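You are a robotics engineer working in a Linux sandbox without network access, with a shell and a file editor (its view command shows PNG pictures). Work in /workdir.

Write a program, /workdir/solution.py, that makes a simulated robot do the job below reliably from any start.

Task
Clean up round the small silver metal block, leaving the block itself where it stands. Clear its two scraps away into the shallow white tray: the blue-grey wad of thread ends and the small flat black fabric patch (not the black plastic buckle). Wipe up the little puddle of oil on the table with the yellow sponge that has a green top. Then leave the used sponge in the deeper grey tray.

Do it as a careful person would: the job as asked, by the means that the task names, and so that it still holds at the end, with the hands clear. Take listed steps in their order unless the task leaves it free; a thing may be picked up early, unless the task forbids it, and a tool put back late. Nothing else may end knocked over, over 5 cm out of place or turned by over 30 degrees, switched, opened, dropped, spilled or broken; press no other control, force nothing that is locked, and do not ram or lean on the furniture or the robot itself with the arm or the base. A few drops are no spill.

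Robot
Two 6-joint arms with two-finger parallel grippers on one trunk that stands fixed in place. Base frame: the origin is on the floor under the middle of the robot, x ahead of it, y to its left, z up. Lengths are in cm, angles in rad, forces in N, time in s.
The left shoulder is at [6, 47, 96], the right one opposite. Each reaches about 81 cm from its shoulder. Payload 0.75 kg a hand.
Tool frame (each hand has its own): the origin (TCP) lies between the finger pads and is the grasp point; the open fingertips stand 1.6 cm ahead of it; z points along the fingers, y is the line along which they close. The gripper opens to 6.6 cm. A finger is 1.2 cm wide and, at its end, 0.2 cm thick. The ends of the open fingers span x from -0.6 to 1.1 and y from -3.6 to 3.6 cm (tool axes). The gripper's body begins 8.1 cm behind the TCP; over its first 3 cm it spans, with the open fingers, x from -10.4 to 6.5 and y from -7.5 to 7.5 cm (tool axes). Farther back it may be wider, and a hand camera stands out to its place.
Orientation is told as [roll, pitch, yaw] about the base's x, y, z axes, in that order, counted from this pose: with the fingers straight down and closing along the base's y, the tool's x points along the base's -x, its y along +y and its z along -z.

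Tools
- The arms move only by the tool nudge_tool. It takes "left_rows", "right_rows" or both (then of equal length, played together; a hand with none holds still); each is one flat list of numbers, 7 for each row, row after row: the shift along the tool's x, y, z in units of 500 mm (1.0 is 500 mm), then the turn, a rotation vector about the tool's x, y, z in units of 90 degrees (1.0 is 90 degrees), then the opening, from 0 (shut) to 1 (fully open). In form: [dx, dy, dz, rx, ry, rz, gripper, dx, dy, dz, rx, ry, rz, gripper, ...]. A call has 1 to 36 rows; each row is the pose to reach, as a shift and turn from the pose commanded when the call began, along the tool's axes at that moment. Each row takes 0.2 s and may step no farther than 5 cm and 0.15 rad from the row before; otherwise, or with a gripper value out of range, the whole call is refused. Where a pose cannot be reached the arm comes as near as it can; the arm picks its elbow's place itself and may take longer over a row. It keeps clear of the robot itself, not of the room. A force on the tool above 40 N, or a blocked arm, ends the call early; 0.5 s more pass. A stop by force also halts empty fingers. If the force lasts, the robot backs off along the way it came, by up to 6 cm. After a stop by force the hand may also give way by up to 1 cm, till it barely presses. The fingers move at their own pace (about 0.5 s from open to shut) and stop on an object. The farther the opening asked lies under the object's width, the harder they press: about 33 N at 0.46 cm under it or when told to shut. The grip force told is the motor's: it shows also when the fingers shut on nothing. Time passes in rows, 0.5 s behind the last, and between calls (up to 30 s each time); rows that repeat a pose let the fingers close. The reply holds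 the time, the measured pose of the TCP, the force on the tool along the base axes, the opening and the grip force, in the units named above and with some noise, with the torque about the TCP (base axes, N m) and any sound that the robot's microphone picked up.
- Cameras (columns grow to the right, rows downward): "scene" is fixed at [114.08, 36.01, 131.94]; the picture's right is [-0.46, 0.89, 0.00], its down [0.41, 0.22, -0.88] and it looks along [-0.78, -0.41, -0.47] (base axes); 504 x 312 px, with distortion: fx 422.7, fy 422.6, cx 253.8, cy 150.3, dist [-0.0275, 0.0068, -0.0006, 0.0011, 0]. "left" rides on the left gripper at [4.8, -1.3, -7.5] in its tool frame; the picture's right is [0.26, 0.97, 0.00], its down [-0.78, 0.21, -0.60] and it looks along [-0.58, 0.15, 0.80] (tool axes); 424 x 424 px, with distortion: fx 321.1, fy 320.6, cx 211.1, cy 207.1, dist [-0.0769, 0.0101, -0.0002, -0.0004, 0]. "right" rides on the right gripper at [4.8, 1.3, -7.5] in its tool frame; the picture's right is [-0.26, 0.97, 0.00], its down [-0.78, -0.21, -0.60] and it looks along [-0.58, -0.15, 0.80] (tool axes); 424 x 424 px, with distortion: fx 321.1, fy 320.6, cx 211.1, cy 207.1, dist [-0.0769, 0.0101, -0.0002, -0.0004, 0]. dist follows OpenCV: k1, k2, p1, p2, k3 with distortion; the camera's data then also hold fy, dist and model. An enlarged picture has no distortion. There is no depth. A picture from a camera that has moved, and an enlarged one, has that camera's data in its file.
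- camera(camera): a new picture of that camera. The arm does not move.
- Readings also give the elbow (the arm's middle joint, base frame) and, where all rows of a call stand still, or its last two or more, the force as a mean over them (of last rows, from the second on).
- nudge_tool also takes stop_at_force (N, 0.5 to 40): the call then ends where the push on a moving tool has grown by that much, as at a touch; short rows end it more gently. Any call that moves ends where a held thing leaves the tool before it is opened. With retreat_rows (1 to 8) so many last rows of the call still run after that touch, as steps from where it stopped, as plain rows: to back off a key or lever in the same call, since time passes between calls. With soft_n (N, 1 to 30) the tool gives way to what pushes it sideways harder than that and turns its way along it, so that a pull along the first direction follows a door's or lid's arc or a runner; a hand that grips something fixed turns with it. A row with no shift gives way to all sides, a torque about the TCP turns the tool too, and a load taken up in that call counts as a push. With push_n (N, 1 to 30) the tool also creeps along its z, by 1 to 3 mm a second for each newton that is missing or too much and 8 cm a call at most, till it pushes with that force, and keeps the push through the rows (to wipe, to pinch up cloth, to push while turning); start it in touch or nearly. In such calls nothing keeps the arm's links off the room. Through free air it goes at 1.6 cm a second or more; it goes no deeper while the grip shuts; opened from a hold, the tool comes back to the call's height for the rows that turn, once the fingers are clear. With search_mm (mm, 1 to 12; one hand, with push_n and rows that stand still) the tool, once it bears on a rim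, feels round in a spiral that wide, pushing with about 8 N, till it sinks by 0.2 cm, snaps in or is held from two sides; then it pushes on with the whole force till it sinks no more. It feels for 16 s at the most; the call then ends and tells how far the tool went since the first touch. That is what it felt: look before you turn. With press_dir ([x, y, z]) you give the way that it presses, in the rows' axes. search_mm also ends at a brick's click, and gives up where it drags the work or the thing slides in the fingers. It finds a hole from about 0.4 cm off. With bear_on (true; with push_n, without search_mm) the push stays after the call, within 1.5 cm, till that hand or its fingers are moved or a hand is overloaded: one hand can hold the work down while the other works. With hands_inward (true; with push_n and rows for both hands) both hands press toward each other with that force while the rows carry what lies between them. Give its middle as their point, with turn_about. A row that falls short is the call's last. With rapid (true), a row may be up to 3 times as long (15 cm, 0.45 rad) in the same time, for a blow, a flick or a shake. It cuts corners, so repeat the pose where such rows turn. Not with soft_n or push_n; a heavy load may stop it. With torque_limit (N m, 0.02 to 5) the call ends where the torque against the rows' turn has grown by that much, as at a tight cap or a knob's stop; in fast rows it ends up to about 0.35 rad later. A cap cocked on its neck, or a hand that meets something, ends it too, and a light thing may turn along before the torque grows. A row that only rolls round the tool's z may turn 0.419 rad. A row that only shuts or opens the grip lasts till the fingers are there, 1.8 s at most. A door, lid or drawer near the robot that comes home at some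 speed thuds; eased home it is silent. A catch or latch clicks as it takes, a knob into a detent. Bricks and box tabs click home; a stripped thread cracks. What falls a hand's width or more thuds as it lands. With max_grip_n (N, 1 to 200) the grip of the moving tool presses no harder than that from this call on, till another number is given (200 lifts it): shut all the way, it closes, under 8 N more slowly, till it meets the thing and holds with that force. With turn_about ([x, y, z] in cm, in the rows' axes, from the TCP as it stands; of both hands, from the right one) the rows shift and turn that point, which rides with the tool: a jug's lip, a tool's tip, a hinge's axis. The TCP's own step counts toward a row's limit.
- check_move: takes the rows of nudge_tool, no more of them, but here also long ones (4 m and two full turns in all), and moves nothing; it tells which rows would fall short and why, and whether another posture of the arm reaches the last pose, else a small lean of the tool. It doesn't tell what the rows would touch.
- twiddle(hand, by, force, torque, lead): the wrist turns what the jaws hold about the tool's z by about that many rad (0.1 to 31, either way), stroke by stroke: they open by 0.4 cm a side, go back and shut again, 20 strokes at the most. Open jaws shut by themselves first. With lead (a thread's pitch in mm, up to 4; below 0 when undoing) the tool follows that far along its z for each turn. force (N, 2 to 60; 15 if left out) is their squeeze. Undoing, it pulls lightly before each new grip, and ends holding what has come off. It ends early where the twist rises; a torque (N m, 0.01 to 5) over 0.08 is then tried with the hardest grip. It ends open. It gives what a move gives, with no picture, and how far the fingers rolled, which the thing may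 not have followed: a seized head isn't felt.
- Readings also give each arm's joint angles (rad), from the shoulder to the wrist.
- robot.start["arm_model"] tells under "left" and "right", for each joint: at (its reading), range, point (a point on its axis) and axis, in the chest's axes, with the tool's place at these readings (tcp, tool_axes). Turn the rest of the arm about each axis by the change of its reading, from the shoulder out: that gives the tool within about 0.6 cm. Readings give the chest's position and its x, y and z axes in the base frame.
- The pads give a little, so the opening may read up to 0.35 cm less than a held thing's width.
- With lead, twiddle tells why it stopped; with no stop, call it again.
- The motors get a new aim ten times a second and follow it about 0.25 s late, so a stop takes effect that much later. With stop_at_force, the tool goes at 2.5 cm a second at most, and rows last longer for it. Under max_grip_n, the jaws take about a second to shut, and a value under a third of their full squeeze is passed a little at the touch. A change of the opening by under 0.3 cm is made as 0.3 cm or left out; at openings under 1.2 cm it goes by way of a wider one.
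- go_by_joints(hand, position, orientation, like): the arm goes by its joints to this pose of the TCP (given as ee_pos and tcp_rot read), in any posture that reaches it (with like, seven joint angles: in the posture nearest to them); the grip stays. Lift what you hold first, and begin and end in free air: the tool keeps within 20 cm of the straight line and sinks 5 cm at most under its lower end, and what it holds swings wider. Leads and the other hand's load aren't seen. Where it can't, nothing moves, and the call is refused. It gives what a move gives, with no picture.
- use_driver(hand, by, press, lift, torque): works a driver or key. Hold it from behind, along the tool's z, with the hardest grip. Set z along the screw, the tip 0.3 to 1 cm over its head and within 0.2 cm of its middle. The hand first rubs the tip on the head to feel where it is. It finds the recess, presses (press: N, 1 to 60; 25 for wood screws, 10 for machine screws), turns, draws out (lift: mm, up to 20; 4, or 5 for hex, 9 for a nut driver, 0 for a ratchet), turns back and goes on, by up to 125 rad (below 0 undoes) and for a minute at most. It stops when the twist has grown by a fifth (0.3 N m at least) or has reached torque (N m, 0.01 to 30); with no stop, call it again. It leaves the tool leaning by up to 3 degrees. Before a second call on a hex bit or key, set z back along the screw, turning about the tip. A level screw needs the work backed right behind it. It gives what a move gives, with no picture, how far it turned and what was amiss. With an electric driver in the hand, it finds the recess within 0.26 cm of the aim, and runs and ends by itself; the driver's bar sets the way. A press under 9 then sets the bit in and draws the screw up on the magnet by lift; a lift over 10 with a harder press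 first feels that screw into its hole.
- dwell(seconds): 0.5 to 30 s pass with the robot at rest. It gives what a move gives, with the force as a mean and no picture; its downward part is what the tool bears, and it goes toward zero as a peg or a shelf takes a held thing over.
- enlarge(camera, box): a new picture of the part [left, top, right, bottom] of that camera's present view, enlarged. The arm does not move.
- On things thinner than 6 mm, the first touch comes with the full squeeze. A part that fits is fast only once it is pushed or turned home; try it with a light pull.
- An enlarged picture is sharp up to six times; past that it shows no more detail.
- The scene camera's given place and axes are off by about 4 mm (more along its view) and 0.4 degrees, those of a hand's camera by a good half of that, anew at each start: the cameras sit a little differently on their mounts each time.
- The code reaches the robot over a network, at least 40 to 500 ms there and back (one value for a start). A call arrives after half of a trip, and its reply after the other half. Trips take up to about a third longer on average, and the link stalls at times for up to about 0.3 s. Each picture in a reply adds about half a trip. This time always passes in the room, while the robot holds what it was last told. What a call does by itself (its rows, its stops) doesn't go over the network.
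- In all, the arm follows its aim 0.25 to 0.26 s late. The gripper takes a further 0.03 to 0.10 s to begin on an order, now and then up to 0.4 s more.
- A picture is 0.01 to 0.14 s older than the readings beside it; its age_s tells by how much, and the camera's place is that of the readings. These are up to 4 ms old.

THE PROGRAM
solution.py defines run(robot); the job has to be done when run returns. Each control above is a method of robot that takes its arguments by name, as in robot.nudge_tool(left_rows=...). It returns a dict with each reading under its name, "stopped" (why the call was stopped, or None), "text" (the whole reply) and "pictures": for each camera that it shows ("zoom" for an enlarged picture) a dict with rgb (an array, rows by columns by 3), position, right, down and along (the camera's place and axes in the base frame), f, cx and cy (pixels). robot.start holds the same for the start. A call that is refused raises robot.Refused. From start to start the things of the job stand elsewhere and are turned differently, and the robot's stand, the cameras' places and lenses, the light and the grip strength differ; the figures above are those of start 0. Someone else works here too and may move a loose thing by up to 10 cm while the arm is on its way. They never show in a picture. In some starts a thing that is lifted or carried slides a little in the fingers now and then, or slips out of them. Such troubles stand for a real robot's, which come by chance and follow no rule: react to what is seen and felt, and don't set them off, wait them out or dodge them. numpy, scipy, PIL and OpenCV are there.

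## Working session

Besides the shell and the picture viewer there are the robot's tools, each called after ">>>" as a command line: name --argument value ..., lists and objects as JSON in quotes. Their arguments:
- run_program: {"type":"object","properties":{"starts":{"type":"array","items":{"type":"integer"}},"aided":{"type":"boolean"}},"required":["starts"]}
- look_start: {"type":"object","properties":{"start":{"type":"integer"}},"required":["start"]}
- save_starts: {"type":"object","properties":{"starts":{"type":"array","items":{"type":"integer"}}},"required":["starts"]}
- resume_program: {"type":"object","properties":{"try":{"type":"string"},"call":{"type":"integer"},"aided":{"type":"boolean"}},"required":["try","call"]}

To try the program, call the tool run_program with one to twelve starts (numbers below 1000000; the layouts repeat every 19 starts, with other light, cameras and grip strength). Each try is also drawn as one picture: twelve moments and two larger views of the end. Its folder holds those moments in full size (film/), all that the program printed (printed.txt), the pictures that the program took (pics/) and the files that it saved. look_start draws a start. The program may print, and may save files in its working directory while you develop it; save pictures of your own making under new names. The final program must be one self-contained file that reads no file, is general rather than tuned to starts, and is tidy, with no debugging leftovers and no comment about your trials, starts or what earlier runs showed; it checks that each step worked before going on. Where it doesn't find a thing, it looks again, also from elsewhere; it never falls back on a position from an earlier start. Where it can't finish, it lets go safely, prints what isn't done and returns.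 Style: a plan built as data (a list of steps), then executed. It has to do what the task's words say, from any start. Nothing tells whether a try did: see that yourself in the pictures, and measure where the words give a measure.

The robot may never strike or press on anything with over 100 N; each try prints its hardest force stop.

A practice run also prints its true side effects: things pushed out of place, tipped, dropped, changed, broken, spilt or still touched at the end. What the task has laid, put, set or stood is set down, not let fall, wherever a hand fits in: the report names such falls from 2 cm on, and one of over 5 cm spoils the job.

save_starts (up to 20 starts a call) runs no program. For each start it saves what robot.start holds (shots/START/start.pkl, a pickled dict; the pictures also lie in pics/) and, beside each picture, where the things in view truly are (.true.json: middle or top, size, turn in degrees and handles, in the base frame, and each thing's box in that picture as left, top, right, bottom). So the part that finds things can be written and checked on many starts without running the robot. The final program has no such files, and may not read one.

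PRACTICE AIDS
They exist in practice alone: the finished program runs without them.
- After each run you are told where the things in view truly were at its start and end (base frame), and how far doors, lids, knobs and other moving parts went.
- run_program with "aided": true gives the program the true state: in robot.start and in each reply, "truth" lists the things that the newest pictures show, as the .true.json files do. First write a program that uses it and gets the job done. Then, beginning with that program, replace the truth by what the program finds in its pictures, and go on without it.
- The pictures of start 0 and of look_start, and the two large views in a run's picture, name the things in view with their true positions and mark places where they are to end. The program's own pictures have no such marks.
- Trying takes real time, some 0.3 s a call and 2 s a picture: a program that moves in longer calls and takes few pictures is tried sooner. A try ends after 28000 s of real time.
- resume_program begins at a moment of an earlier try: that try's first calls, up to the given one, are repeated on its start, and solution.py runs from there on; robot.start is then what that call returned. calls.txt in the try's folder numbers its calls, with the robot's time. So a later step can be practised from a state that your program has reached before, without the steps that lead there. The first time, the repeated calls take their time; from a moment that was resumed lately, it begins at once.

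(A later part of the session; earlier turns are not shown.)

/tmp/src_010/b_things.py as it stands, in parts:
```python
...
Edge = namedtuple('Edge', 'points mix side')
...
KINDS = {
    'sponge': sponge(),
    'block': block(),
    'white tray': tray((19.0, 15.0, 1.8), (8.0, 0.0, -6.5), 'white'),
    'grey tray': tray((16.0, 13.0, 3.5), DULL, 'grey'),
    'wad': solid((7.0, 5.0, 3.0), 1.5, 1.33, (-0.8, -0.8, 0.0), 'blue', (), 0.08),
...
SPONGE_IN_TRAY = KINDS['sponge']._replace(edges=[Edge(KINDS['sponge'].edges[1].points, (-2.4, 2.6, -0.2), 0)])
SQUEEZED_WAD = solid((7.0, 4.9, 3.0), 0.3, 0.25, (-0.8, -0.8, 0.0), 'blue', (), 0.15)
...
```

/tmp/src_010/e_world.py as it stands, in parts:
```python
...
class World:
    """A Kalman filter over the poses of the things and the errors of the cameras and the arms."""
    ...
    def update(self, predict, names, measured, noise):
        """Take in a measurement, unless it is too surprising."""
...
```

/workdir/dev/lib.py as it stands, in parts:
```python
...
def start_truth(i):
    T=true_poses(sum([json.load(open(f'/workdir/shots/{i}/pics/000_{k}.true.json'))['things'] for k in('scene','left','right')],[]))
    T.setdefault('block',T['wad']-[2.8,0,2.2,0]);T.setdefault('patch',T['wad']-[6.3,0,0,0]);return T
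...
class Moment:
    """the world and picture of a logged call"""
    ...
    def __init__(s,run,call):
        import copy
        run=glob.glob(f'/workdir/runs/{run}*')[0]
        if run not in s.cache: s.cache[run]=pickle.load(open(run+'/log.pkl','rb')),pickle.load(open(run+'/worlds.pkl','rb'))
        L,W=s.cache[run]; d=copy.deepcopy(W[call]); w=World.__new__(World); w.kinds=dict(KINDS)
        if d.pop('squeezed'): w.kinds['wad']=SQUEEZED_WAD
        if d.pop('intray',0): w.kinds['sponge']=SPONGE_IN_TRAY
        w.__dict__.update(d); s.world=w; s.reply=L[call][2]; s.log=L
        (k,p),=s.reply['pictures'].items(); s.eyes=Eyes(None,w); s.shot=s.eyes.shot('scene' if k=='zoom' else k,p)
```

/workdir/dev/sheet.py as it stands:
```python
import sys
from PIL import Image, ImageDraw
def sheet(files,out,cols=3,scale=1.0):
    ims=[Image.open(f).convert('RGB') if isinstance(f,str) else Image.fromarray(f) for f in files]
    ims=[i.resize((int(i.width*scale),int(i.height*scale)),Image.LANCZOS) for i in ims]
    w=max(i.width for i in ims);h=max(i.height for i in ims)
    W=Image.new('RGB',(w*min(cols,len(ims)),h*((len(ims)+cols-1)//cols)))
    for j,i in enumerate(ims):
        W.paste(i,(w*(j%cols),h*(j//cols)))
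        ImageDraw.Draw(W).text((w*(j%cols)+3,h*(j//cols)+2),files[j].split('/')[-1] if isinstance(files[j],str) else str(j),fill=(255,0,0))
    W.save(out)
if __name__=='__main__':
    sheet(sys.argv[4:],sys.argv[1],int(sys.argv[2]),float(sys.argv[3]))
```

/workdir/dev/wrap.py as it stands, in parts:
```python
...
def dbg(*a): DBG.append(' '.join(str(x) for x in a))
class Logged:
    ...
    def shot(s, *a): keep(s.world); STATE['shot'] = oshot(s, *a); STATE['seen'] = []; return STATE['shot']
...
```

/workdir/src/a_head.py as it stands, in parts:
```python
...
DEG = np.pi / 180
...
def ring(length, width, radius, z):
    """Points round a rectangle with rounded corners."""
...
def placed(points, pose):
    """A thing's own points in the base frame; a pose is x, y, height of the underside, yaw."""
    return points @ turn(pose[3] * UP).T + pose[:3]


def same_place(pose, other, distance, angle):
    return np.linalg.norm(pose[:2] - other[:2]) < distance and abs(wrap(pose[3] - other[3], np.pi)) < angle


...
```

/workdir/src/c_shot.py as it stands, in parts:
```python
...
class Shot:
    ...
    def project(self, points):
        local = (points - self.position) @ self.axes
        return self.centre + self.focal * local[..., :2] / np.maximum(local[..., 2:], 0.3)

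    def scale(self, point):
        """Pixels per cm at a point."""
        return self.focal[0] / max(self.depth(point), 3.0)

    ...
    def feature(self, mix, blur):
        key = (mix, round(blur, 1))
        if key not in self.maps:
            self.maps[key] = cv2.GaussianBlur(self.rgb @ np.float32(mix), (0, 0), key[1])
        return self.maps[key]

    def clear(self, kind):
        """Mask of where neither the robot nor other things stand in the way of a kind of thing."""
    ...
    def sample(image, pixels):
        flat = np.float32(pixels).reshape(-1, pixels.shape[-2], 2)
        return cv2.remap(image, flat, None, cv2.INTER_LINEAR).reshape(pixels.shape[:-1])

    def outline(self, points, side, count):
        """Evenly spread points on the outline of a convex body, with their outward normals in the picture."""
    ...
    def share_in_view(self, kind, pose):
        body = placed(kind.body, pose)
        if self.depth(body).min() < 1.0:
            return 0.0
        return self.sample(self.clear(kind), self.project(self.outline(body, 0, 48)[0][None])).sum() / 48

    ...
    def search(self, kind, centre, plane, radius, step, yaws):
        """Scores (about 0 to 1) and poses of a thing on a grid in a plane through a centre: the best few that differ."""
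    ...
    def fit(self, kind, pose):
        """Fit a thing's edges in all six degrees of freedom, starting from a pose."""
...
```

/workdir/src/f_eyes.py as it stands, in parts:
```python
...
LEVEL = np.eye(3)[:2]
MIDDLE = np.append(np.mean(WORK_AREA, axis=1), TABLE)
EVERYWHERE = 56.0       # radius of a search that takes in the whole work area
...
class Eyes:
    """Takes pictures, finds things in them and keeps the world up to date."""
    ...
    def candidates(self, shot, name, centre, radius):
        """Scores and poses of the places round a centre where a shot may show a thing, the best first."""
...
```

View /tmp/s.png

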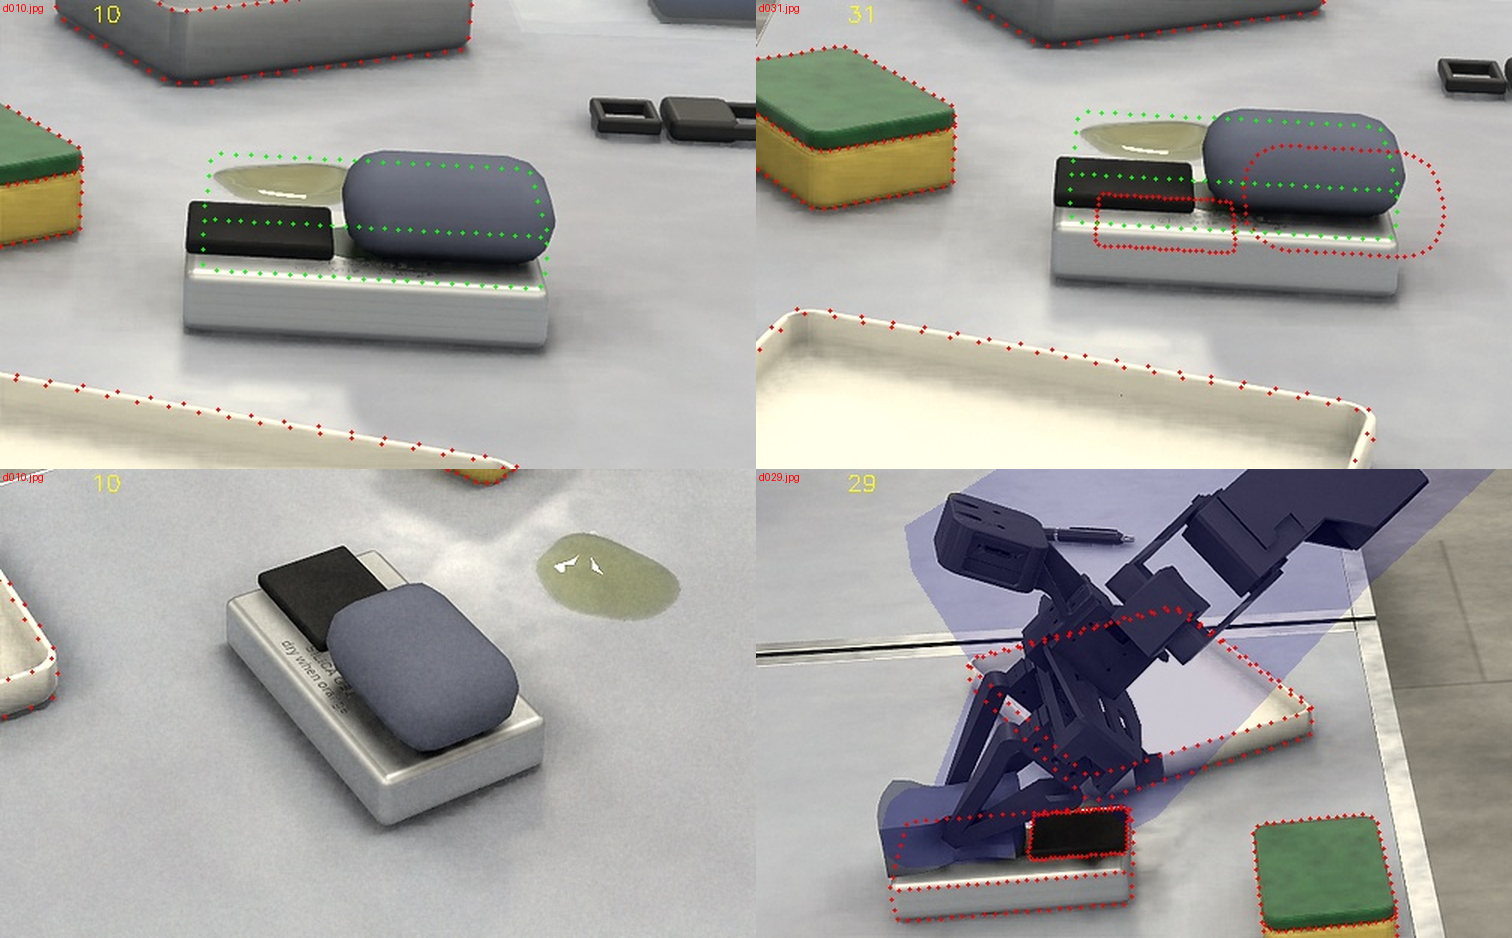

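```bash
cd /workdir; for s in 1 3 4 5 6 9 10 13 16; do echo "== $s"; grep -E "^(##|!!)|OIL|adopt .* False|sound|left the tool" runs/012_start$s/dbg.txt | grep -v "## carry\|## locate\|straddle" | cut -c1-110 | tr '\n' ';' ; echo; done
```

```text
== 1
## pick wad cost 1.33 right turn 10 tilt 50;## put [ 71.01 -33.07  80.3    5.75];## pick patch cost 1.61 right turn 5 tilt 30;## put [ 63.15 -29.93  80.3    6.1 ];62 OIL 19.1 [60.05  3.31 80.  ];63 OIL 22.8 [60.11  3.5  80.  ];64 OIL 22.8 [60.12  3.51 80.  ];## pick sponge cost 4.15 left turn 180 tilt 35;89 OIL 4.8 [62.04  4.56 80.  ];100 OIL 0.0 ;## put [52.35 29.11 80.3   1.51];## look_round;
== 3
## pick wad cost 1.20 right turn 10 tilt 45;## put [ 68.49 -34.29  80.3    5.73];## pick patch cost 1.22 right turn 185 tilt 25;## put [ 65.34 -26.53  80.3    3.47];69 OIL 20.6 [60.02  3.06 80.  ];70 OIL 23.0 [59.98  3.28 80.  ];71 OIL 23.2 [59.99  3.29 80.  ];## pick sponge cost 1.52 left turn 0 tilt 40;102 OIL 0.0 ;## put [59.1  23.21 80.31  5.23];## look_round;
== 4
## pick wad cost 0.91 right turn 10 tilt 50;## put [ 62.69 -24.79  80.32   5.63];## pick patch cost 0.60 right turn 0 tilt 35;## put [ 57.9  -31.08  80.31   5.63];61 OIL 19.2 [60.32  3.37 80.  ];62 OIL 23.2 [60.3   3.59 80.  ];63 OIL 23.1 [60.27  3.57 80.  ];## pick sponge cost 1.90 left turn 180 tilt 40;89 OIL 0.0 ;## put [48.27 24.45 80.3   4.43];## look_round;
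== 5
## pick wad cost 1.12 right turn 10 tilt 50;## put [ 54.95 -26.91  80.32   5.89];## pick patch cost 0.91 right turn 0 tilt 35;!! pick the patch is not where it was;## free_hands;## look_round;## pick patch cost 1.63 right turn 5 tilt 40;## put [ 61.32 -31.29  80.32   7.46];76 adopt patch False patch 0.82/0.97/1.0 x33 x32  T[60.3, -31.7, 80.7]y72.0t0;78 adopt patch False patch 0.88/0.97/1.0 x32 x32  T[60.3, -31.7, 80.7]y72.0t0;83 OIL 21.4 [60.79  3.55 80.  ];84 OIL 23.4 [60.95  3.57 80.  ];85 OIL 23.4 [60.94  3.58 80.  ];## pick sponge cost 2.05 left turn 180 tilt 40;115 OIL 0.0 ;## put [57.08 26.59 80.3   3.51];## look_round;145 adopt patch False patch 0.85/0.97/1.0 x34 x32  T[60.3, -31.7, 80.7]y72.0t0;147 adopt patch False patch 0.89/0.97/1.0 x34 x34  T[60.3, -31.7, 80.7]y72.0t0;
== 6
## pick wad cost 1.05 right turn 190 tilt 50;## put [ 66.43 -22.15  80.32   2.81];## pick patch cost 0.68 right turn 185 tilt 30;## put [ 63.6  -28.27  80.3    2.99];80 adopt patch False patch 0.07  T[63.3, -27.9, 80.7]y-4.0t0;81 adopt patch False  T[63.3, -27.9, 80.7]y-4.0t0;86 OIL 20.2 [60.52  2.89 80.  ];87 OIL 22.0 [60.55  3.13 80.  ];88 OIL 21.9 [60.56  3.15 80.  ];## pick sponge cost 3.01 left turn 180 tilt 40;119 OIL 0.0 ;## put [53.45 20.77 80.31  3.39];## look_round;153 adopt patch False patch 0.06  T[63.3, -27.9, 80.7]y-4.0t0;154 adopt patch False  T[63.3, -27.9, 80.7]y-4.0t0;
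== 9
## pick wad cost 1.12 right turn 190 tilt 50;## put [ 58.49 -33.14  80.3    2.69];## pick patch cost 0.79 right turn 0 tilt 30;## put [ 60.22 -26.29  80.29   5.83];62 OIL 20.3 [59.45  3.37 80.  ];63 OIL 23.1 [59.61  3.48 80.  ];64 OIL 23.2 [59.61  3.47 80.  ];## pick sponge cost 1.44 left turn 0 tilt 40;94 OIL 0.0 ;## put [52.53 29.61 80.3   1.29];## look_round;
== 10
## pick wad cost 1.06 right turn 10 tilt 45;33 adopt white tray False white 0.42/1.00/0.3  T[54.4, -27.7, 80.9]y148.0t0;## free_hands;## put [64.07 -9.08 82.16 -0.  ];## look_round;## pick wad cost 1.05 right turn 10 tilt 50;## put [ 51.61 -25.36  80.32   5.89];## pick patch cost 1.20 right turn 0 tilt 30;## put [ 59.01 -28.77  80.32   5.72];103 OIL 20.4 [59.62  3.09 80.  ];104 OIL 23.1 [59.6   3.33 80.  ];105 OIL 23.2 [59.59  3.33 80.  ];## pick sponge cost 1.24 left turn 0 tilt 40;133 OIL 0.0 ;## put [48.44 28.19 80.31  0.52];## look_round;
== 13
14 adopt wad False wad 0.47/0.72/1.0 0.56/0.89/1.0 0.37/0.53/1.0 0.33/0.73/1.0 0.46/0.72/1.0 0.56/0.89/1.0 0.3;## pick wad cost 0.87 right turn 10 tilt 50;## put [ 50.3  -23.2   80.3    5.76];## pick patch cost 0.55 right turn 180 tilt 35;!! pick the patch is not where it was;## free_hands;## look_round;## pick patch cost 1.09 right turn 5 tilt 50;## put [ 46.33 -30.19  80.3    5.59];89 OIL 20.4 [59.78  3.68 80.  ];90 OIL 23.1 [59.91  3.51 80.  ];91 OIL 23.0 [59.9   3.51 80.  ];## pick sponge cost 1.74 left turn 180 tilt 40;121 OIL 0.0 ;## put [51.93 30.85 80.29  1.93];## look_round;
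== 16
14 adopt wad False wad 0.68/0.80/1.0 0.50/0.87/1.0 0.41/0.57/1.0 0.40/0.56/1.0 0.68/0.59/1.0 0.50/0.87/1.0 0.4;## pick wad cost 1.17 right turn 210 tilt 40;## put [ 65.19 -22.76  80.32   3.58];## pick patch cost 0.54 right turn 5 tilt 30;## put [ 66.92 -30.78  80.32   6.55];64 OIL 20.8 [60.13  3.78 80.  ];65 OIL 22.1 [60.26  3.48 80.  ];66 OIL 22.0 [60.26  3.48 80.  ];## pick sponge cost 1.61 left turn 0 tilt 40;94 OIL 0.0 ;## put [56.57 27.23 80.29  6.79];## look_round;
```

```bash
cd /workdir; for s in 1 3 4 5 6 9 10 13 16; do echo "== $s"; grep -E "adopt block" runs/012_start$s/dbg.txt | cut -c1-200 | head -1; done; cat runs/012_start6/printed.txt; cat dev/q.py
```

```text
== 1
11 adopt block True block 0.51/0.97/0.7 x2 [62.97 -8.87 80.    0.  ] 
== 3
10 adopt block True block 0.52/0.90/0.7 0.45/0.90/0.7 0.37/0.77/0.6 0.40/0.69/0.7 x1 [62.33 -8.9  80.    0.  ] 
== 4
11 adopt block True block 0.46/0.86/0.7 0.42/0.87/0.7 0.37/0.58/0.8 0.36/0.60/0.7 x5 [62.18 -8.66 80.   -0.01] 
== 5
11 adopt block True block 0.35/0.65/0.8 0.25/0.35/0.8 0.28/0.57/0.8 0.30/0.70/0.8 x1 [62.17 -9.44 80.    3.15] 
== 6
11 adopt block True block 0.50/0.92/0.7 x3 [61.96 -9.65 80.    0.  ] 
== 9
12 adopt block True block 0.41/0.95/0.7 x1 [62.05 -8.66 80.    0.  ] 
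== 10
13 adopt block True block 0.46/0.90/0.7 0.42/0.91/0.7 0.36/0.66/0.7 0.29/0.49/0.8 x4 [61.34 -9.39 80.    0.01] 
== 13
10 adopt block True block 0.45/0.89/0.7 0.37/0.79/0.7 0.34/0.92/0.7 x7 [62.25 -8.44 80.    0.02] 
== 16
10 adopt block True block 0.51/0.83/0.5 0.49/0.84/0.5 0.43/0.87/0.5 0.28/0.56/0.6 x1 [62.33 -9.21 80.    3.12] 
The job is done.
import pickle,sys
L=pickle.load(open(sys.argv[1]+'/log.pkl','rb'))
key=sys.argv[2]; a,b=int(sys.argv[3]),int(sys.argv[4])
for i,(n,kw,o) in enumerate(L):
    if a<=i<=b:
        print(i,n,[ {k:v for k,v in t.items() if k not in('name','box','boxes')} for t in o.get('truth',[]) if key in t['name']], list(o.get('pictures',{})))
```

```bash
cd /workdir; sed -n '/^40 /,/^84 /p' runs/012_start5/dbg.txt | cut -c1-230; python3 dev/sheet.py /tmp/s.png 3 1.0 runs/012_start5/d076.jpg runs/012_start6/d080.jpg runs/012_start13/d014.jpg runs/012_start16/d014.jpg runs/012_start5/d011.jpg runs/012_start10/d033.jpg
```

```text
40 look r patch True block 0.24/0.74/1.0 | patch 0.88/1.00/1.0 x0 rel [ 0.11 -0.21 -0.07] [59.42 -8.92 82.21 -0.01] T[58.5, -9.0, 82.5]y0.0t0
41 t76 r 5 [53.21 -8.71 88.63] err [-0.18  0.13  0.47] F19 w 5.37 0.1 st 0.00 T[62.8, -9.5, 82.5]y0.0t0 
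42 t77 r 2 [53.33 -8.77 88.12] err [-0.06  0.07 -0.03] F18 w 5.37 0.0 st 0.00 T[63.5, -9.6, 82.5]y0.0t0 
43 look r patch True block 0.40/0.71/0.8 x2 | patch 0.46/0.98/1.0 x461 x24 rel [ 4.88 -0.58  0.14] [64.15 -9.63 82.22 -0.01] T[63.5, -9.6, 82.5]y0.0t0
!! pick the patch is not where it was
## free_hands
44 t84 r 27 [ 24.32 -28.92 107.57]   F13 w 5.37 0.1 st 0.00 T[63.5, -9.6, 82.5]y0.0t0 
## look_round
47 adopt sponge True spong 0.76/0.87/1.0 0.76/0.91/1.0 x4 [45.07 -7.1  79.99  1.93] T[44.3, -7.4, 81.6]y-70.0t0
50 adopt block True block 0.49/0.74/0.9 0.49/0.70/0.9 0.43/0.63/0.9 0.35/0.71/0.9 x1 [62.88 -8.93 80.    3.13] 
51 adopt white tray True white 0.83/1.00/0.9 x0 [ 57.86 -28.46  80.02   2.92] T[57.0, -28.7, 80.9]y167.0t0
52 adopt grey tray True grey  0.61/0.98/0.9 x2 [57.84 27.03 80.    0.36] T[57.1, 26.6, 81.7]y-69.0t0
53 adopt wad True wad 0.89/1.00/1.0 x0 [ 54.5  -26.8   80.3   -0.33] T[53.7, -27.0, 81.9]y161^83.3
54 adopt patch True patch 0.70/0.97/1.0 x3 [64.38 -9.36 82.21 -0.  ] T[63.5, -9.6, 82.5]y0.0t0
## pick patch cost 1.63 right turn 5 tilt 40
55 t98 r 23 [ 52.52 -10.21  93.32]   F17 w 5.37 0.1 st 0.00 T[63.5, -9.6, 82.5]y0.0t0 
56 look r patch True block 0.26/0.49/0.5 | patch 0.87/1.00/1.0 x1 rel [ 0.06 -0.14  0.04] [64.39 -9.36 82.21 -0.  ] T[63.5, -9.6, 82.5]y0.0t0
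57 t100 r 5 [57.96 -9.82 88.52] err [-0.29  0.04  0.37] F19 w 5.37 0.1 st 0.00 T[63.5, -9.6, 82.5]y0.0t0 
58 look r patch True block 0.22/0.29/0.3 | patch 0.88/0.99/1.0 x0 rel [ 0.01  0.02 -0.02] [64.39 -9.35 82.21 -0.01] T[63.5, -9.6, 82.5]y0.0t0
59 t102 r 8 [64.16 -9.   85.77] err [0.43 0.4  0.13] F30 w 5.37 0.1 st 0.67 T[63.5, -9.6, 82.5]y0.0t0 
60 t103 r 2 [63.62 -9.34 84.97] err [-0.12  0.06 -0.67] F34 w 5.37 0.1 st 0.59 T[63.5, -9.6, 82.5]y0.0t0 
61 t104 r 2 [63.61 -9.46 85.65] err [-0.13 -0.06  0.01] F24 w 5.37 0.0 st 0.53 T[63.5, -9.6, 82.5]y0.0t0 
62 look r patch True patch 0.76/0.90/1.0 x0 rel [-0.04  0.03 -0.04] [64.39 -9.35 82.21 -0.01] T[63.5, -9.6, 82.5]y0.0t0
63 t106 r 4 [63.81 -9.33 85.19] err [0.07 0.07 0.7 ] F6 w 5.37 0.0 st 0.53 T[63.5, -9.6, 82.5]y0.0t0 
64 t107 r 4 [63.75 -9.48 84.15] err [ 0.01 -0.08  0.  ] F8 w 5.39 0.2 st 0.51 T[63.5, -9.6, 82.5]y0.0t0 
65 t110 r 3 [63.83 -9.48 84.16]   F19 w 3.65 6.1 st 0.53 T[63.8, -9.7, 82.5]y5.0t0 
66 adopt white tray True white 0.86/1.00/0.9 x0 [ 57.84 -28.47  80.02   2.92] T[57.0, -28.7, 80.9]y167.0t0
## carry [ 61.32 -31.29  80.32   7.46]
67 t115 r 6 [63.67 -9.67 86.93] err [-0.16 -0.2  -0.32] F9 w 3.61 6.3 st 0.56 T[63.6, -9.9, 85.3]y4.0t1 
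68 t116 r 2 [63.82 -9.34 87.56] err [-0.01  0.13  0.31] F26 w 3.61 6.6 st 0.62 T[63.8, -9.6, 85.9]y5.0t0 
69 t121 r 22 [ 61.08 -31.7   87.6 ] err [-0.07  0.12  0.35] F15 w 3.61 6.5 st 0.00 T[60.2, -31.4, 85.7]y72.0t0 
70 adopt white tray True white 0.72/1.00/0.8 x0 [ 57.84 -28.47  80.02   2.92] T[57.0, -28.7, 80.9]y167.0t0
## put [ 61.32 -31.29  80.32   7.46]
71 t123 r 5 [ 61.08 -31.94  84.06] err [-0.07 -0.11 -0.09] F7 w 3.61 6.5 st 0.00 T[60.2, -31.6, 82.2]y72.0t1 
72 t124 r 4 [ 61.2  -31.97  82.89] err [ 0.05 -0.15 -0.06] F6 w 3.61 6.6 st 0.00 T[60.3, -31.7, 81.0]y72.0t1 
73 t126 r 3 [ 61.15 -31.95  82.82]   F6 w 5.39 0.0 st 0.00 T[60.3, -31.7, 80.7]y72.0t0 
74 t127 r 3 [ 61.25 -32.04  83.9 ] err [ 0.06 -0.07 -0.29] F8 w 5.39 0.0 st 0.00 T[60.3, -31.7, 80.7]y72.0t0 
75 t133 r 29 [ 24.1  -28.92 107.63]   F13 w 5.39 0.0 st 0.00 T[60.3, -31.7, 80.7]y72.0t0 
76 adopt patch False patch 0.82/0.97/1.0 x33 x32  T[60.3, -31.7, 80.7]y72.0t0
## locate patch [ 61.03 -31.3   80.3    1.26] 14.0
78 adopt patch False patch 0.88/0.97/1.0 x32 x32  T[60.3, -31.7, 80.7]y72.0t0
79 t138 r 16 [ 46.24 -35.36 100.09]   F16 w 5.39 0.1 st 0.00 T[60.3, -31.7, 80.7]y72.0t0 
80 look r None False white 0.62/0.91/0.7 x2 | wad 0.62/1.00/0.4 x0 | patch 0.92/1.00/1.0 x1
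81 adopt patch True patch 0.94/1.00/1.0 x1 [ 61.23 -31.38  80.31   1.26] T[60.3, -31.7, 80.7]y72.0t0
82 t144 r 16 [ 24.28 -28.99 108.08]   F13 w 5.39 0.1 st 0.00 T[60.3, -31.7, 80.7]y72.0t0 
83 OIL 21.4 [60.79  3.55 80.  ]
84 OIL 23.4 [60.95  3.57 80.  ]
```

View /tmp/s.png

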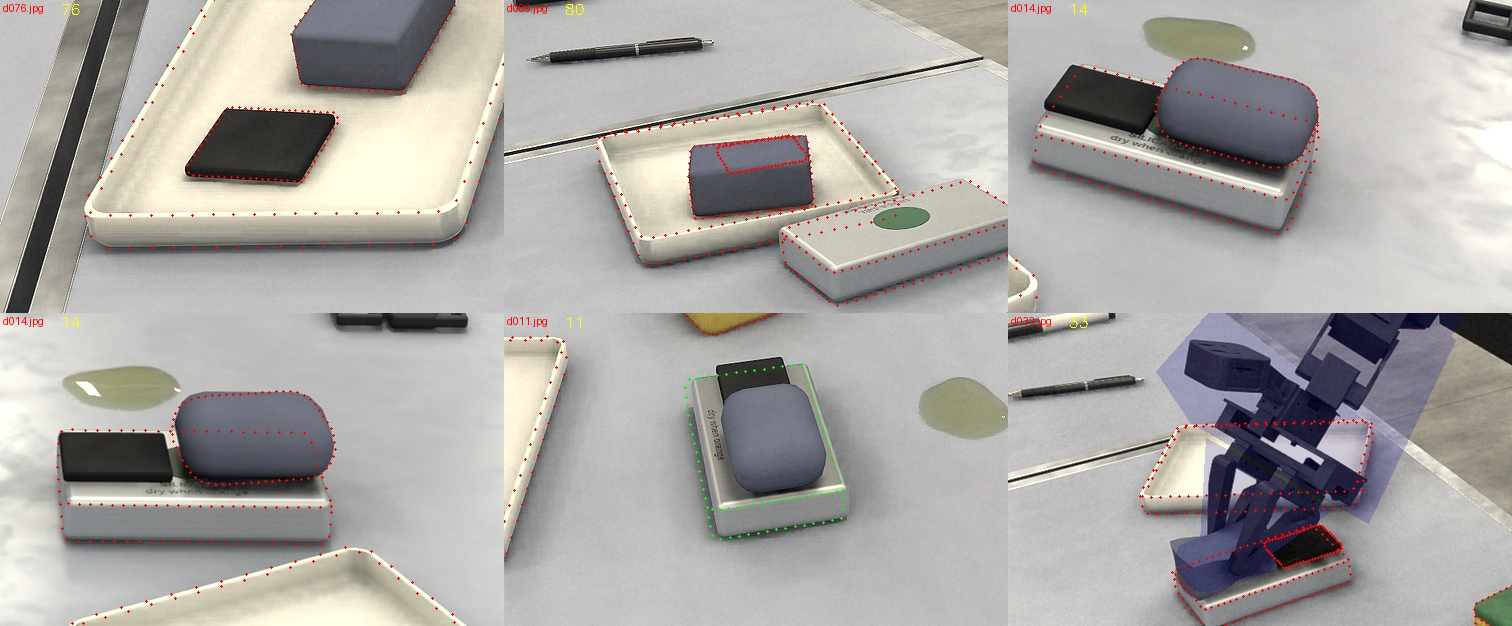

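```bash
cd /workdir; cat > dev/t23.py <<'E'
from lib import *
import re
ims=[]
for run in sorted(glob.glob('/workdir/runs/01[02]_*')):
    l=[x for x in open(run+'/dbg.txt') if 'adopt block' in x][0]; c=int(l.split()[0])
    m=Moment(run.split('/')[-1]+'',c) if 0 else None
    import copy
    L,W=pickle.load(open(run+'/log.pkl','rb')),pickle.load(open(run+'/worlds.pkl','rb'))
    Moment.cache[run]=(L,W)
    d=copy.deepcopy(W[c]); w=World.__new__(World); w.kinds=dict(KINDS); d.pop('squeezed'); d.pop('intray',0); w.__dict__.update(d)
    (k,p),=L[c][2]['pictures'].items(); s=Eyes(None,w).shot('scene',p)
    t=s.tones; ch=t[...,1]-t[...,2]
    a=np.uint8(np.clip(s.rgb*170,0,255)); b=np.uint8(np.clip(80+ch*1200,0,255))[...,None].repeat(3,2)
    a=a[40:280,100:400].copy(); cv2.putText(a,run[-7:],(60,14),0,.5,(255,0,0),1)
    ims+= [a,b[40:280,100:400]]
sheet(ims,'/tmp/s.png',8,0.75)
E
python3 dev/t23.py
```

```text
(no output)
```

View /tmp/s.png

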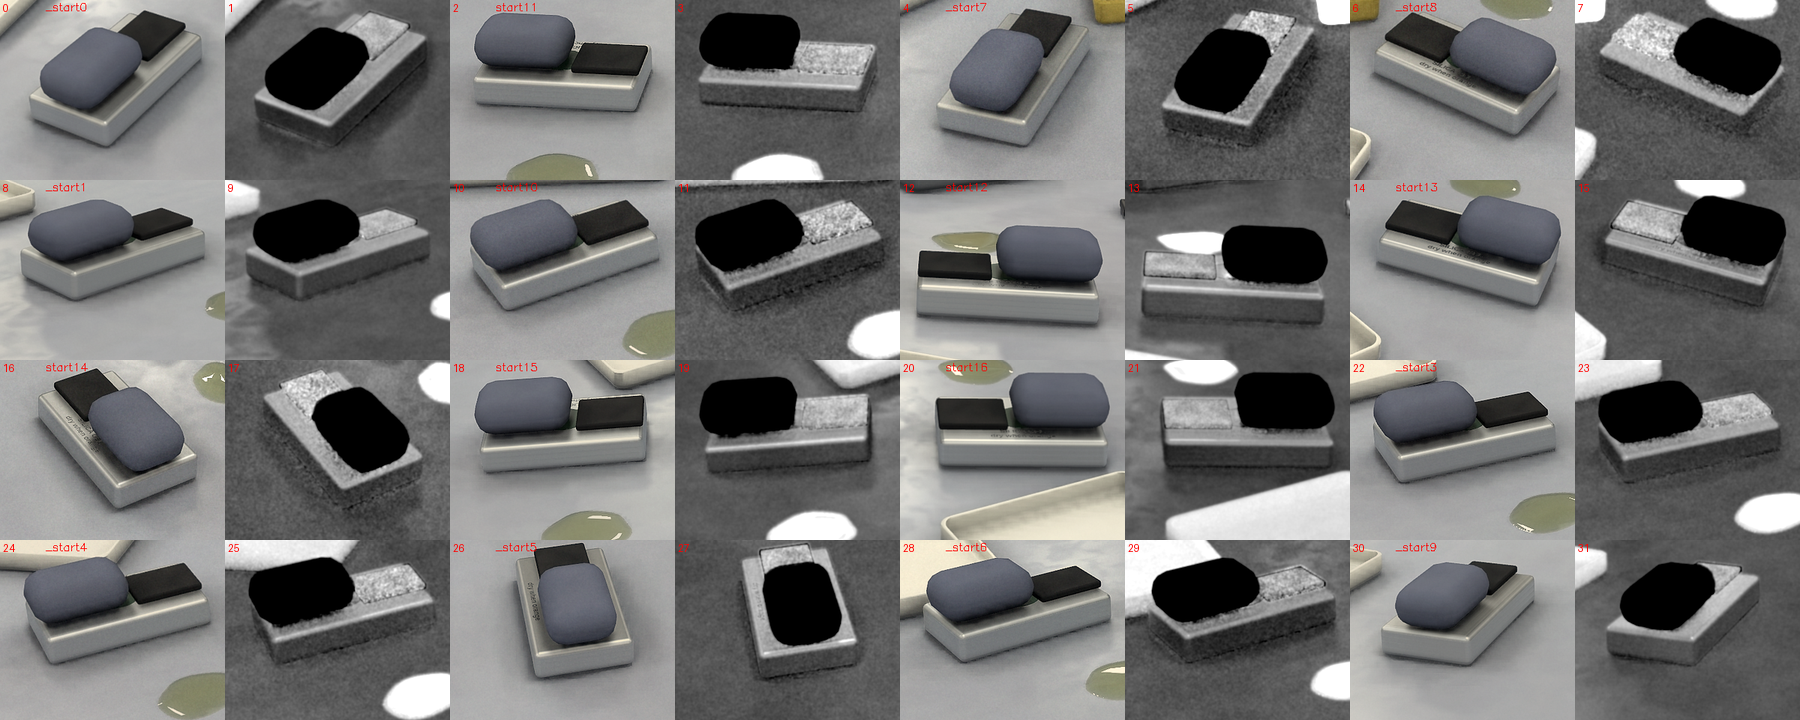

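```bash
cd /workdir; cat >> dev/lib.py <<'E'

def moment(run, c):
    """world, shot of a call of a run given by its full folder name"""
    import copy
    run='/workdir/runs/'+run.split('/')[-1]
    if run not in Moment.cache: Moment.cache[run]=pickle.load(open(run+'/log.pkl','rb')),pickle.load(open(run+'/worlds.pkl','rb'))
    L,W=Moment.cache[run]; d=copy.deepcopy(W[c]); w=World.__new__(World); w.kinds=dict(KINDS)
    if d.pop('squeezed'): w.kinds['wad']=SQUEEZED_WAD
    if d.pop('intray',0): w.kinds['sponge']=SPONGE_IN_TRAY
    w.__dict__.update(d); (k,p),=L[c][2]['pictures'].items(); e=Eyes(None,w)
    return w,e,e.shot('scene' if k=='zoom' else k,p)
E
cat > dev/t24.py <<'E'
from lib import *
D=[]
for run in sorted(glob.glob('/workdir/runs/01[02]_*')):
    c=int([x for x in open(run+'/dbg.txt') if 'adopt block' in x][0].split()[0]); i=int(run.split('start')[1])
    w,e,s=moment(run,c); T=start_truth(i)
    sc,p=s.search(KINDS['patch'],T['patch'][:3],LEVEL,2.5,0.15,np.arange(-2,3)*DEG)[0]
    f=s.fit(KINDS['patch'],p); q=p[:3]+f.offset[:3]; q=q+(82.2-q[2])*(s.position-q)/(s.position-q)[2]
    b=np.append(q+[3.5,0,-2.2],0.0); D.append((run,c,b))
    print(run[-7:],b,T['block'],f.offset[:3],round(s.scale(q),1))
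pickle.dump(D,open('/workdir/dev/blockD.pkl','wb'))
along=np.arange(-0.7,0.71,0.1)
print(along)
k=KINDS['block']
for label,pts,side in [('top near',ring(12,7,.4,2.2-0.15),1),('top far',ring(12,7,.4,2.2-0.15),-1),('bottom near',ring(12,7,.4,0.15),1)]:
  for mix in [(1/3,1/3,1/3),(10,0,-10)]:
    P=[]
    for run,c,b in D:
        w,e,s=moment(run,c); X,N=s.outline(placed(pts,b),side,120); u=s.project(X); keep=s.sample(s.clear(k),u)>.9
        pr=s.sample(s.feature(mix,0.8),u[keep][:,None]+along[:,None]*s.scale(b[:3])*N[keep][:,None])
        if len(pr)>3:P.append(np.median(pr,0))
    print(label,mix[0]>1,'\n',np.mean(P,0),'\n',np.std(P,0))
E
python3 dev/t24.py
```

```text
_start0 [61.89 -9.62 80.    0.  ] [62. -9. 80.  0.] [-0.23 -0.23 -0.24] 17.5
start11 [62.39 -8.76 80.    0.  ] [62. -9. 80.  0.] [ 0.04 -0.47 -0.22] 18.1
_start7 [61.95 -8.91 80.    0.  ] [62. -9. 80.  0.] [-0.29 -0.19 -0.19] 17.4
_start8 [ 62.38 -13.27  80.     0.  ] [ 62. -14.  80.   0.] [-0.02  0.17 -0.14] 17.6
_start1 [62.79 -9.12 80.    0.  ] [62. -9. 80.  0.] [-0.28 -0.4  -0.19] 17.4
start10 [61.17 -9.54 80.    0.  ] [62. -9. 80.  0.] [-0.05 -0.28 -0.21] 17.7
start12 [ 61.79 -14.05  80.     0.  ] [ 62. -14.  80.   0.] [-0.06  0.22 -0.1 ] 19.2
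start13 [62.   -8.14 80.    0.  ] [62. -9. 80.  0.] [-0.01  0.02 -0.04] 17.4
start14 [ 61.41 -13.67  80.     0.  ] [ 62. -14.  80.   0.] [-0.05  0.06 -0.06] 17.3
start15 [62.   -8.82 80.    0.  ] [62. -9. 80.  0.] [ 0.01 -0.09 -0.07] 17.3
start16 [62.31 -9.04 80.    0.  ] [62. -9. 80.  0.] [ 0.   -0.09  0.03] 18.1
_start3 [62.26 -9.08 80.    0.  ] [62. -9. 80.  0.] [-0.09 -0.23 -0.07] 17.7
_start4 [61.87 -8.81 80.    0.  ] [62. -9. 80.  0.] [-0.09 -0.36 -0.22] 17.6
_start5 [62.   -9.13 80.    0.  ] [62. -9. 80.  0.] [0.15 0.   0.11] 17.3
_start6 [ 61.71 -10.01  80.     0.  ] [62. -9. 80.  0.] [0.14 0.14 0.12] 17.5
_start9 [61.88 -8.71 80.    0.  ] [62. -9. 80.  0.] [-0.7  -0.37 -0.34] 17.1
[-0.7 -0.6 -0.5 -0.4 -0.3 -0.2 -0.1 -0.   0.1  0.2  0.3  0.4  0.5  0.6  0.7]
top near False 
 [0.53 0.57 0.63 0.71 0.85 1.02 1.06 0.96 0.82 0.75 0.73 0.73 0.73 0.72 0.72] 
 [0.1  0.09 0.11 0.13 0.16 0.15 0.14 0.12 0.07 0.02 0.02 0.02 0.01 0.01 0.02]
top near True 
 [ 0.23  0.29  0.35  0.41  0.57  0.82  0.83  0.61  0.26 -0.03 -0.15 -0.16 -0.16 -0.16 -0.16] 
 [0.17 0.1  0.12 0.14 0.18 0.21 0.19 0.17 0.16 0.1  0.07 0.07 0.07 0.07 0.06]
top far False 
 [0.56 0.58 0.62 0.65 0.7  0.75 0.88 0.96 0.97 0.97 0.98 0.98 0.98 0.99 0.99] 
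 [0.3  0.31 0.34 0.33 0.35 0.29 0.11 0.08 0.08 0.09 0.09 0.08 0.08 0.08 0.08]
top far True 
 [0.38 0.43 0.47 0.5  0.53 0.56 0.53 0.31 0.11 0.08 0.08 0.08 0.09 0.11 0.11] 
 [0.23 0.23 0.25 0.25 0.28 0.24 0.18 0.12 0.07 0.07 0.08 0.09 0.1  0.11 0.1 ]
bottom near False 
 [0.72 0.72 0.72 0.71 0.68 0.63 0.54 0.42 0.43 0.51 0.59 0.66 0.71 0.74 0.78] 
 [0.02 0.01 0.02 0.01 0.02 0.03 0.04 0.03 0.04 0.05 0.05 0.04 0.04 0.04 0.05]
bottom near True 
 [-0.16 -0.16 -0.17 -0.17 -0.17 -0.17 -0.17 -0.19 -0.14 -0.12 -0.11 -0.1  -0.09 -0.08 -0.06] 
 [0.06 0.07 0.06 0.06 0.05 0.04 0.04 0.04 0.06 0.06 0.06 0.06 0.07 0.07 0.07]
```

```bash
cd /workdir; cat > dev/t25.py <<'E'
from lib import *
D=pickle.load(open('/workdir/dev/blockD.pkl','rb'))
old=KINDS['block']
def variant(mix,bot,extra=()):
    return old._replace(edges=[Edge(ring(12,7,.4,2.0),mix,0),Edge(ring(11.85,6.85,.4,0.22),bot,1),*extra])
V={'old':old,'a':variant((7,0,-7),(1.5,1,0)),'b':variant((7,0,-6.5),(1.5,1,0)),'c':variant((7,0,-6.5),(1.5,1,0),[Edge(ring(12,7,.4,-0.1),(-1.5,-1,0),1)]),'d':variant((5,0,-4.5),(1.5,1,0))}
for name,k in V.items():
    out=[]
    for run,c,b in D:
        w,e,s=moment(run,c)
        res=s.search(k,b[:3]+[1.1,0.7,0],LEVEL,7,0.4,np.arange(0,180,4)*DEG)
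        good=[r for r in res if same_place(r[1],b,1.0,5*DEG)]; bad=[r for r in res if not same_place(r[1],b,2.0,12*DEG)]
        f=None
        if good:
            p=s.search(k,good[0][1][:3],LEVEL,.8,.2,good[0][1][3]+np.arange(-4,5,2)*DEG)[0][1]; f=s.fit(k,p)
        if f:
            q=p[:3]+f.offset[:3]; dz=q[2]-80; q=q+(80-q[2])*(s.position-q)/(s.position-q)[2]
        fb=s.fit(k,bad[0][1]) if bad else None
        out.append([good[0][0] if good else 0,bad[0][0] if bad else 0,f.quality if f else 0,fb.quality if fb else 0,np.linalg.norm(q-b[:3]) if f else 9,dz if f else 9])
    out=np.array(out); print(name); print(out.T)
E
python3 dev/t25.py
```

```text
old
[[ 0.47  0.55  0.39  0.45  0.64  0.54  0.63  0.54  0.4   0.6   0.58  0.53  0.53  0.42  0.55  0.46]
 [ 0.    0.43  0.28  0.35  0.37  0.4   0.65  0.38  0.25  0.47  0.41  0.43  0.4   0.24  0.44  0.38]
 [ 0.91  0.91  0.71  0.73  0.96  0.9   0.86  0.94  0.67  0.93  0.82  0.9   0.86  0.71  0.92  0.95]
 [ 0.    0.44  0.4   0.45  0.69  0.61  0.81  0.55  0.21  0.71  0.54  0.69  0.7   0.34  0.67  0.37]
 [ 0.14  0.36  0.08  0.56  0.43  0.77  1.5   1.1   0.03  0.45  1.01  0.61  0.8   0.35  0.77  0.25]
 [ 0.82  0.33 -0.05  0.58  0.44  0.14 -0.2   0.61 -0.06  0.64 -0.09  0.16  0.83  0.59  0.27  0.47]]
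a
[[ 0.81  0.72  0.8   0.81  0.77  0.76  0.66  0.73  0.79  0.73  0.63  0.72  0.76  0.74  0.67  0.79]
 [ 0.49  0.47  0.46  0.44  0.53  0.48  0.76  0.47  0.37  0.57  0.5   0.49  0.44  0.31  0.55  0.46]
 [ 1.    1.    1.    1.    1.    1.    0.98  1.    1.    0.94  1.    1.    0.98  1.    1.    0.99]
 [ 0.55  0.63  0.61  0.64  0.66  0.66  0.97  0.73  0.61  0.68  0.78  0.68  0.64  0.46  0.77  0.52]
 [ 0.12  0.22  0.12  0.06  0.07  0.05  0.26  0.09  0.1   0.1   0.07  0.05  0.53  0.06  0.07  0.03]
 [-0.16 -0.47 -0.37 -0.21 -0.24 -0.27 -0.05 -0.3  -0.64  0.04 -0.52 -0.36 -0.57 -1.7   0.15 -0.11]]
b
[[ 0.79  0.6   0.79  0.8   0.77  0.73  0.68  0.72  0.78  0.67  0.57  0.73  0.68  0.7   0.68  0.78]
 [ 0.51  0.47  0.46  0.43  0.56  0.47  0.76  0.46  0.37  0.54  0.53  0.5   0.39  0.35  0.57  0.5 ]
 [ 1.    1.    1.    1.    0.99  1.    1.    1.    1.    0.94  0.98  1.    0.98  1.    0.99  0.98]
 [ 0.59  0.63  0.62  0.65  0.75  0.7   0.93  0.73  0.59  0.69  0.76  0.83  0.65  0.61  0.8   0.61]
 [ 0.13  0.25  0.12  0.06  0.08  0.04  0.23  0.09  0.1   0.13  0.09  0.05  0.66  0.06  0.06  0.03]
 [-0.17 -0.47 -0.41 -0.33 -0.31 -0.16 -0.4  -0.3  -0.69 -0.01 -0.45 -0.42 -0.72 -1.74  0.2  -0.1 ]]
c
[[ 0.59  0.69  0.56  0.7   0.8   0.67  0.72  0.66  0.77  0.73  0.59  0.68  0.64  0.75  0.68  0.78]
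 [ 0.53  0.52  0.43  0.48  0.6   0.52  0.76  0.47  0.41  0.61  0.49  0.53  0.45  0.33  0.63  0.53]
 [ 1.    1.    1.    1.    0.99  1.    1.    1.    1.    0.96  0.98  0.99  0.98  1.    0.99  0.99]
 [ 0.6   0.68  0.66  0.68  0.77  0.73  0.96  0.62  0.65  0.74  0.79  0.78  0.67  0.51  0.84  0.63]
 [ 0.13  0.14  0.13  0.09  0.1   0.11  0.14  0.08  0.11  0.14  0.19  0.51  0.09  0.08  0.18  0.05]
 [-0.17 -0.36 -0.28  0.01 -0.31 -0.18 -0.47  0.1  -0.57 -0.17  0.06  0.22  0.04 -1.62 -0.16 -0.38]]
d
[[ 0.74  0.56  0.73  0.76  0.72  0.68  0.65  0.66  0.73  0.64  0.54  0.69  0.65  0.64  0.63  0.73]
 [ 0.49  0.46  0.43  0.41  0.53  0.46  0.73  0.42  0.35  0.52  0.52  0.49  0.39  0.31  0.55  0.47]
 [ 1.    0.98  1.    1.    0.98  1.    0.98  1.    1.    0.94  0.97  0.99  0.94  1.    0.99  0.98]
 [ 0.55  0.63  0.54  0.64  0.72  0.64  0.91  0.67  0.63  0.64  0.76  0.83  0.62  0.54  0.79  0.58]
 [ 0.13  0.26  0.12  0.07  0.08  0.04  0.25  0.1   0.1   0.09  0.09  0.14  0.69  0.06  0.08  0.03]
 [-0.17 -0.54 -0.42 -0.35 -0.32 -0.14 -0.45 -0.32 -0.69  0.16 -0.44 -0.22 -0.75 -1.75  0.12 -0.11]]
```

```bash
cd /workdir; cat > dev/t26.py <<'E'
from lib import *
D=pickle.load(open('/workdir/dev/blockD.pkl','rb'))
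old=KINDS['block']
def variant(mix,bot,hid):
    return old._replace(edges=[Edge(ring(12,7,.4,2.0),mix,0),Edge(ring(11.85,6.85,.4,0.22),bot,1)],hidden_by=hid)
V={'oil':variant((7,0,-7),(1.5,1,0),('black','blue','green','oil'))}
for name,k in V.items():
    out=[]
    for run,c,b in D:
        w,e,s=moment(run,c)
        res=s.search(k,b[:3]+[1.1,0.7,0],LEVEL,7,0.4,np.arange(0,180,4)*DEG)
        good=[r for r in res if same_place(r[1],b,1.0,5*DEG)]; bad=[r for r in res if not same_place(r[1],b,2.0,12*DEG)]
        f=None
        if good:
            p=s.search(k,good[0][1][:3],LEVEL,.8,.2,good[0][1][3]+np.arange(-4,5,2)*DEG)[0][1]; f=s.fit(k,p)
        if f:
            q=p[:3]+f.offset[:3]; dz=q[2]-80; q=q+(80-q[2])*(s.position-q)/(s.position-q)[2]
        fb=s.fit(k,bad[0][1]) if bad else None
        out.append([good[0][0] if good else 0,bad[0][0] if bad else 0,f.quality if f else 0,fb.quality if fb else 0,np.linalg.norm(q-b[:3]) if f else 9,f.seen if f else 9])
    out=np.array(out); print(name); print(out.T)
KINDS['block']=V['oil']
for i in range(0,39):
    st=pickle.load(open(f'/workdir/shots/{i}/start.pkl','rb')); w=World(st); e=Eyes(None,w); s=e.shot('scene',st['pictures']['scene']); T=start_truth(i)
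    cs=e.candidates(s,'block',MIDDLE,EVERYWHERE)
    good=[r for r in cs if same_place(r[1],T['block'],2.5,10*DEG)]; bad=[r for r in cs if not same_place(r[1],T['block'],2.5,10*DEG)]
    print(i,f'{good[0][0]:.2f}' if good else None,[(round(float(r[0]),2),r[1][:2].round().tolist()) for r in bad[:2]],f"{s.share_in_view(KINDS['block'],T['block']):.1f}")
E
python3 dev/t26.py
```

```text
oil
[[0.81 0.72 0.8  0.81 0.77 0.76 0.66 0.73 0.79 0.73 0.63 0.72 0.76 0.74 0.67 0.79]
 [0.49 0.47 0.46 0.44 0.53 0.48 0.71 0.51 0.38 0.57 0.6  0.49 0.44 0.31 0.55 0.46]
 [1.   1.   1.   1.   1.   1.   0.98 1.   1.   0.94 1.   1.   0.98 1.   1.   0.99]
 [0.55 0.63 0.61 0.71 0.66 0.66 0.97 0.74 0.56 0.68 0.77 0.68 0.64 0.46 0.77 0.52]
 [0.12 0.22 0.12 0.06 0.07 0.05 0.26 0.09 0.1  0.1  0.07 0.05 0.53 0.06 0.07 0.03]
 [0.75 0.69 0.72 0.77 0.71 0.77 0.59 0.74 0.69 0.75 0.54 0.7  0.69 0.74 0.7  0.7 ]]
0 0.33 [(0.51, [57.0, -26.0]), (0.43, [73.0, -41.0])] 0.7
1 None [(0.48, [73.0, -35.0]), (0.44, [63.0, -34.0])] 0.6
2 0.40 [(0.48, [65.0, -33.0]), (0.42, [67.0, -33.0])] 0.6
3 None [(0.49, [73.0, -30.0]), (0.46, [66.0, -30.0])] 0.6
4 None [(0.48, [58.0, -26.0]), (0.43, [75.0, 34.0])] 0.6
5 0.56 [(0.54, [59.0, 25.0]), (0.53, [42.0, 28.0])] 0.9
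6 None [(0.49, [53.0, 22.0]), (0.47, [52.0, 22.0])] 0.6
7 0.43 [(0.48, [53.0, -28.0]), (0.47, [68.0, -42.0])] 0.7
8 0.34 [(0.46, [39.0, 25.0]), (0.44, [60.0, -37.0])] 0.6
9 0.36 [(0.45, [40.0, 28.0]), (0.44, [41.0, 33.0])] 0.6
10 None [(0.53, [49.0, -25.0]), (0.46, [58.0, -33.0])] 0.6
11 None [(0.43, [55.0, 20.0]), (0.43, [64.0, -15.0])] 0.7
12 0.46 [(0.65, [59.0, -40.0]), (0.61, [61.0, -36.0])] 0.5
13 0.43 [(0.48, [47.0, -33.0]), (0.44, [54.0, -29.0])] 0.6
14 0.49 [(0.49, [49.0, 25.0]), (0.39, [50.0, -37.0])] 0.7
15 None [(0.43, [50.0, 16.0]), (0.41, [59.0, -26.0])] 0.5
16 0.41 [(0.49, [47.0, -46.0]), (0.49, [68.0, -33.0])] 0.6
17 0.17 [(0.58, [64.0, -26.0]), (0.53, [68.0, -25.0])] 0.7
18 0.31 [(0.55, [52.0, -26.0]), (0.45, [53.0, -27.0])] 0.6
19 0.30 [(0.49, [53.0, -34.0]), (0.48, [63.0, -6.0])] 0.6
20 0.34 [(0.63, [75.0, -31.0]), (0.62, [64.0, -31.0])] 0.6
21 0.43 [(0.6, [56.0, -29.0]), (0.53, [67.0, -30.0])] 0.7
22 None [(0.58, [67.0, -26.0]), (0.58, [67.0, -26.0])] 0.7
23 0.32 [(0.48, [58.0, -26.0]), (0.39, [50.0, 25.0])] 0.6
24 0.39 [(0.53, [56.0, 25.0]), (0.47, [63.0, -31.0])] 0.7
25 0.27 [(0.51, [69.0, -23.0]), (0.51, [69.0, -23.0])] 0.7
26 None [(0.61, [48.0, -3.0]), (0.51, [64.0, -35.0])] 0.6
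27 None [(0.48, [46.0, 10.0]), (0.45, [54.0, -31.0])] 0.6
28 None [(0.56, [59.0, -36.0]), (0.53, [53.0, 31.0])] 0.6
29 None [(0.61, [52.0, -30.0]), (0.59, [56.0, -33.0])] 0.6
30 0.12 [(0.53, [46.0, -31.0]), (0.39, [54.0, 20.0])] 0.6
31 0.56 [(0.47, [60.0, 18.0]), (0.43, [61.0, 19.0])] 0.9
32 None [(0.53, [46.0, -26.0]), (0.48, [75.0, 34.0])] 0.6
33 None [(0.55, [49.0, -40.0]), (0.5, [42.0, -15.0])] 0.5
34 0.36 [(0.52, [54.0, -23.0]), (0.51, [54.0, -23.0])] 0.7
35 None [(0.58, [61.0, -24.0]), (0.58, [68.0, -22.0])] 0.6
36 0.28 [(0.5, [48.0, 27.0]), (0.5, [73.0, -32.0])] 0.6
37 0.39 [(0.52, [55.0, -23.0]), (0.51, [55.0, -23.0])] 0.7
38 0.41 [(0.49, [39.0, 37.0]), (0.44, [59.0, -38.0])] 0.7
```

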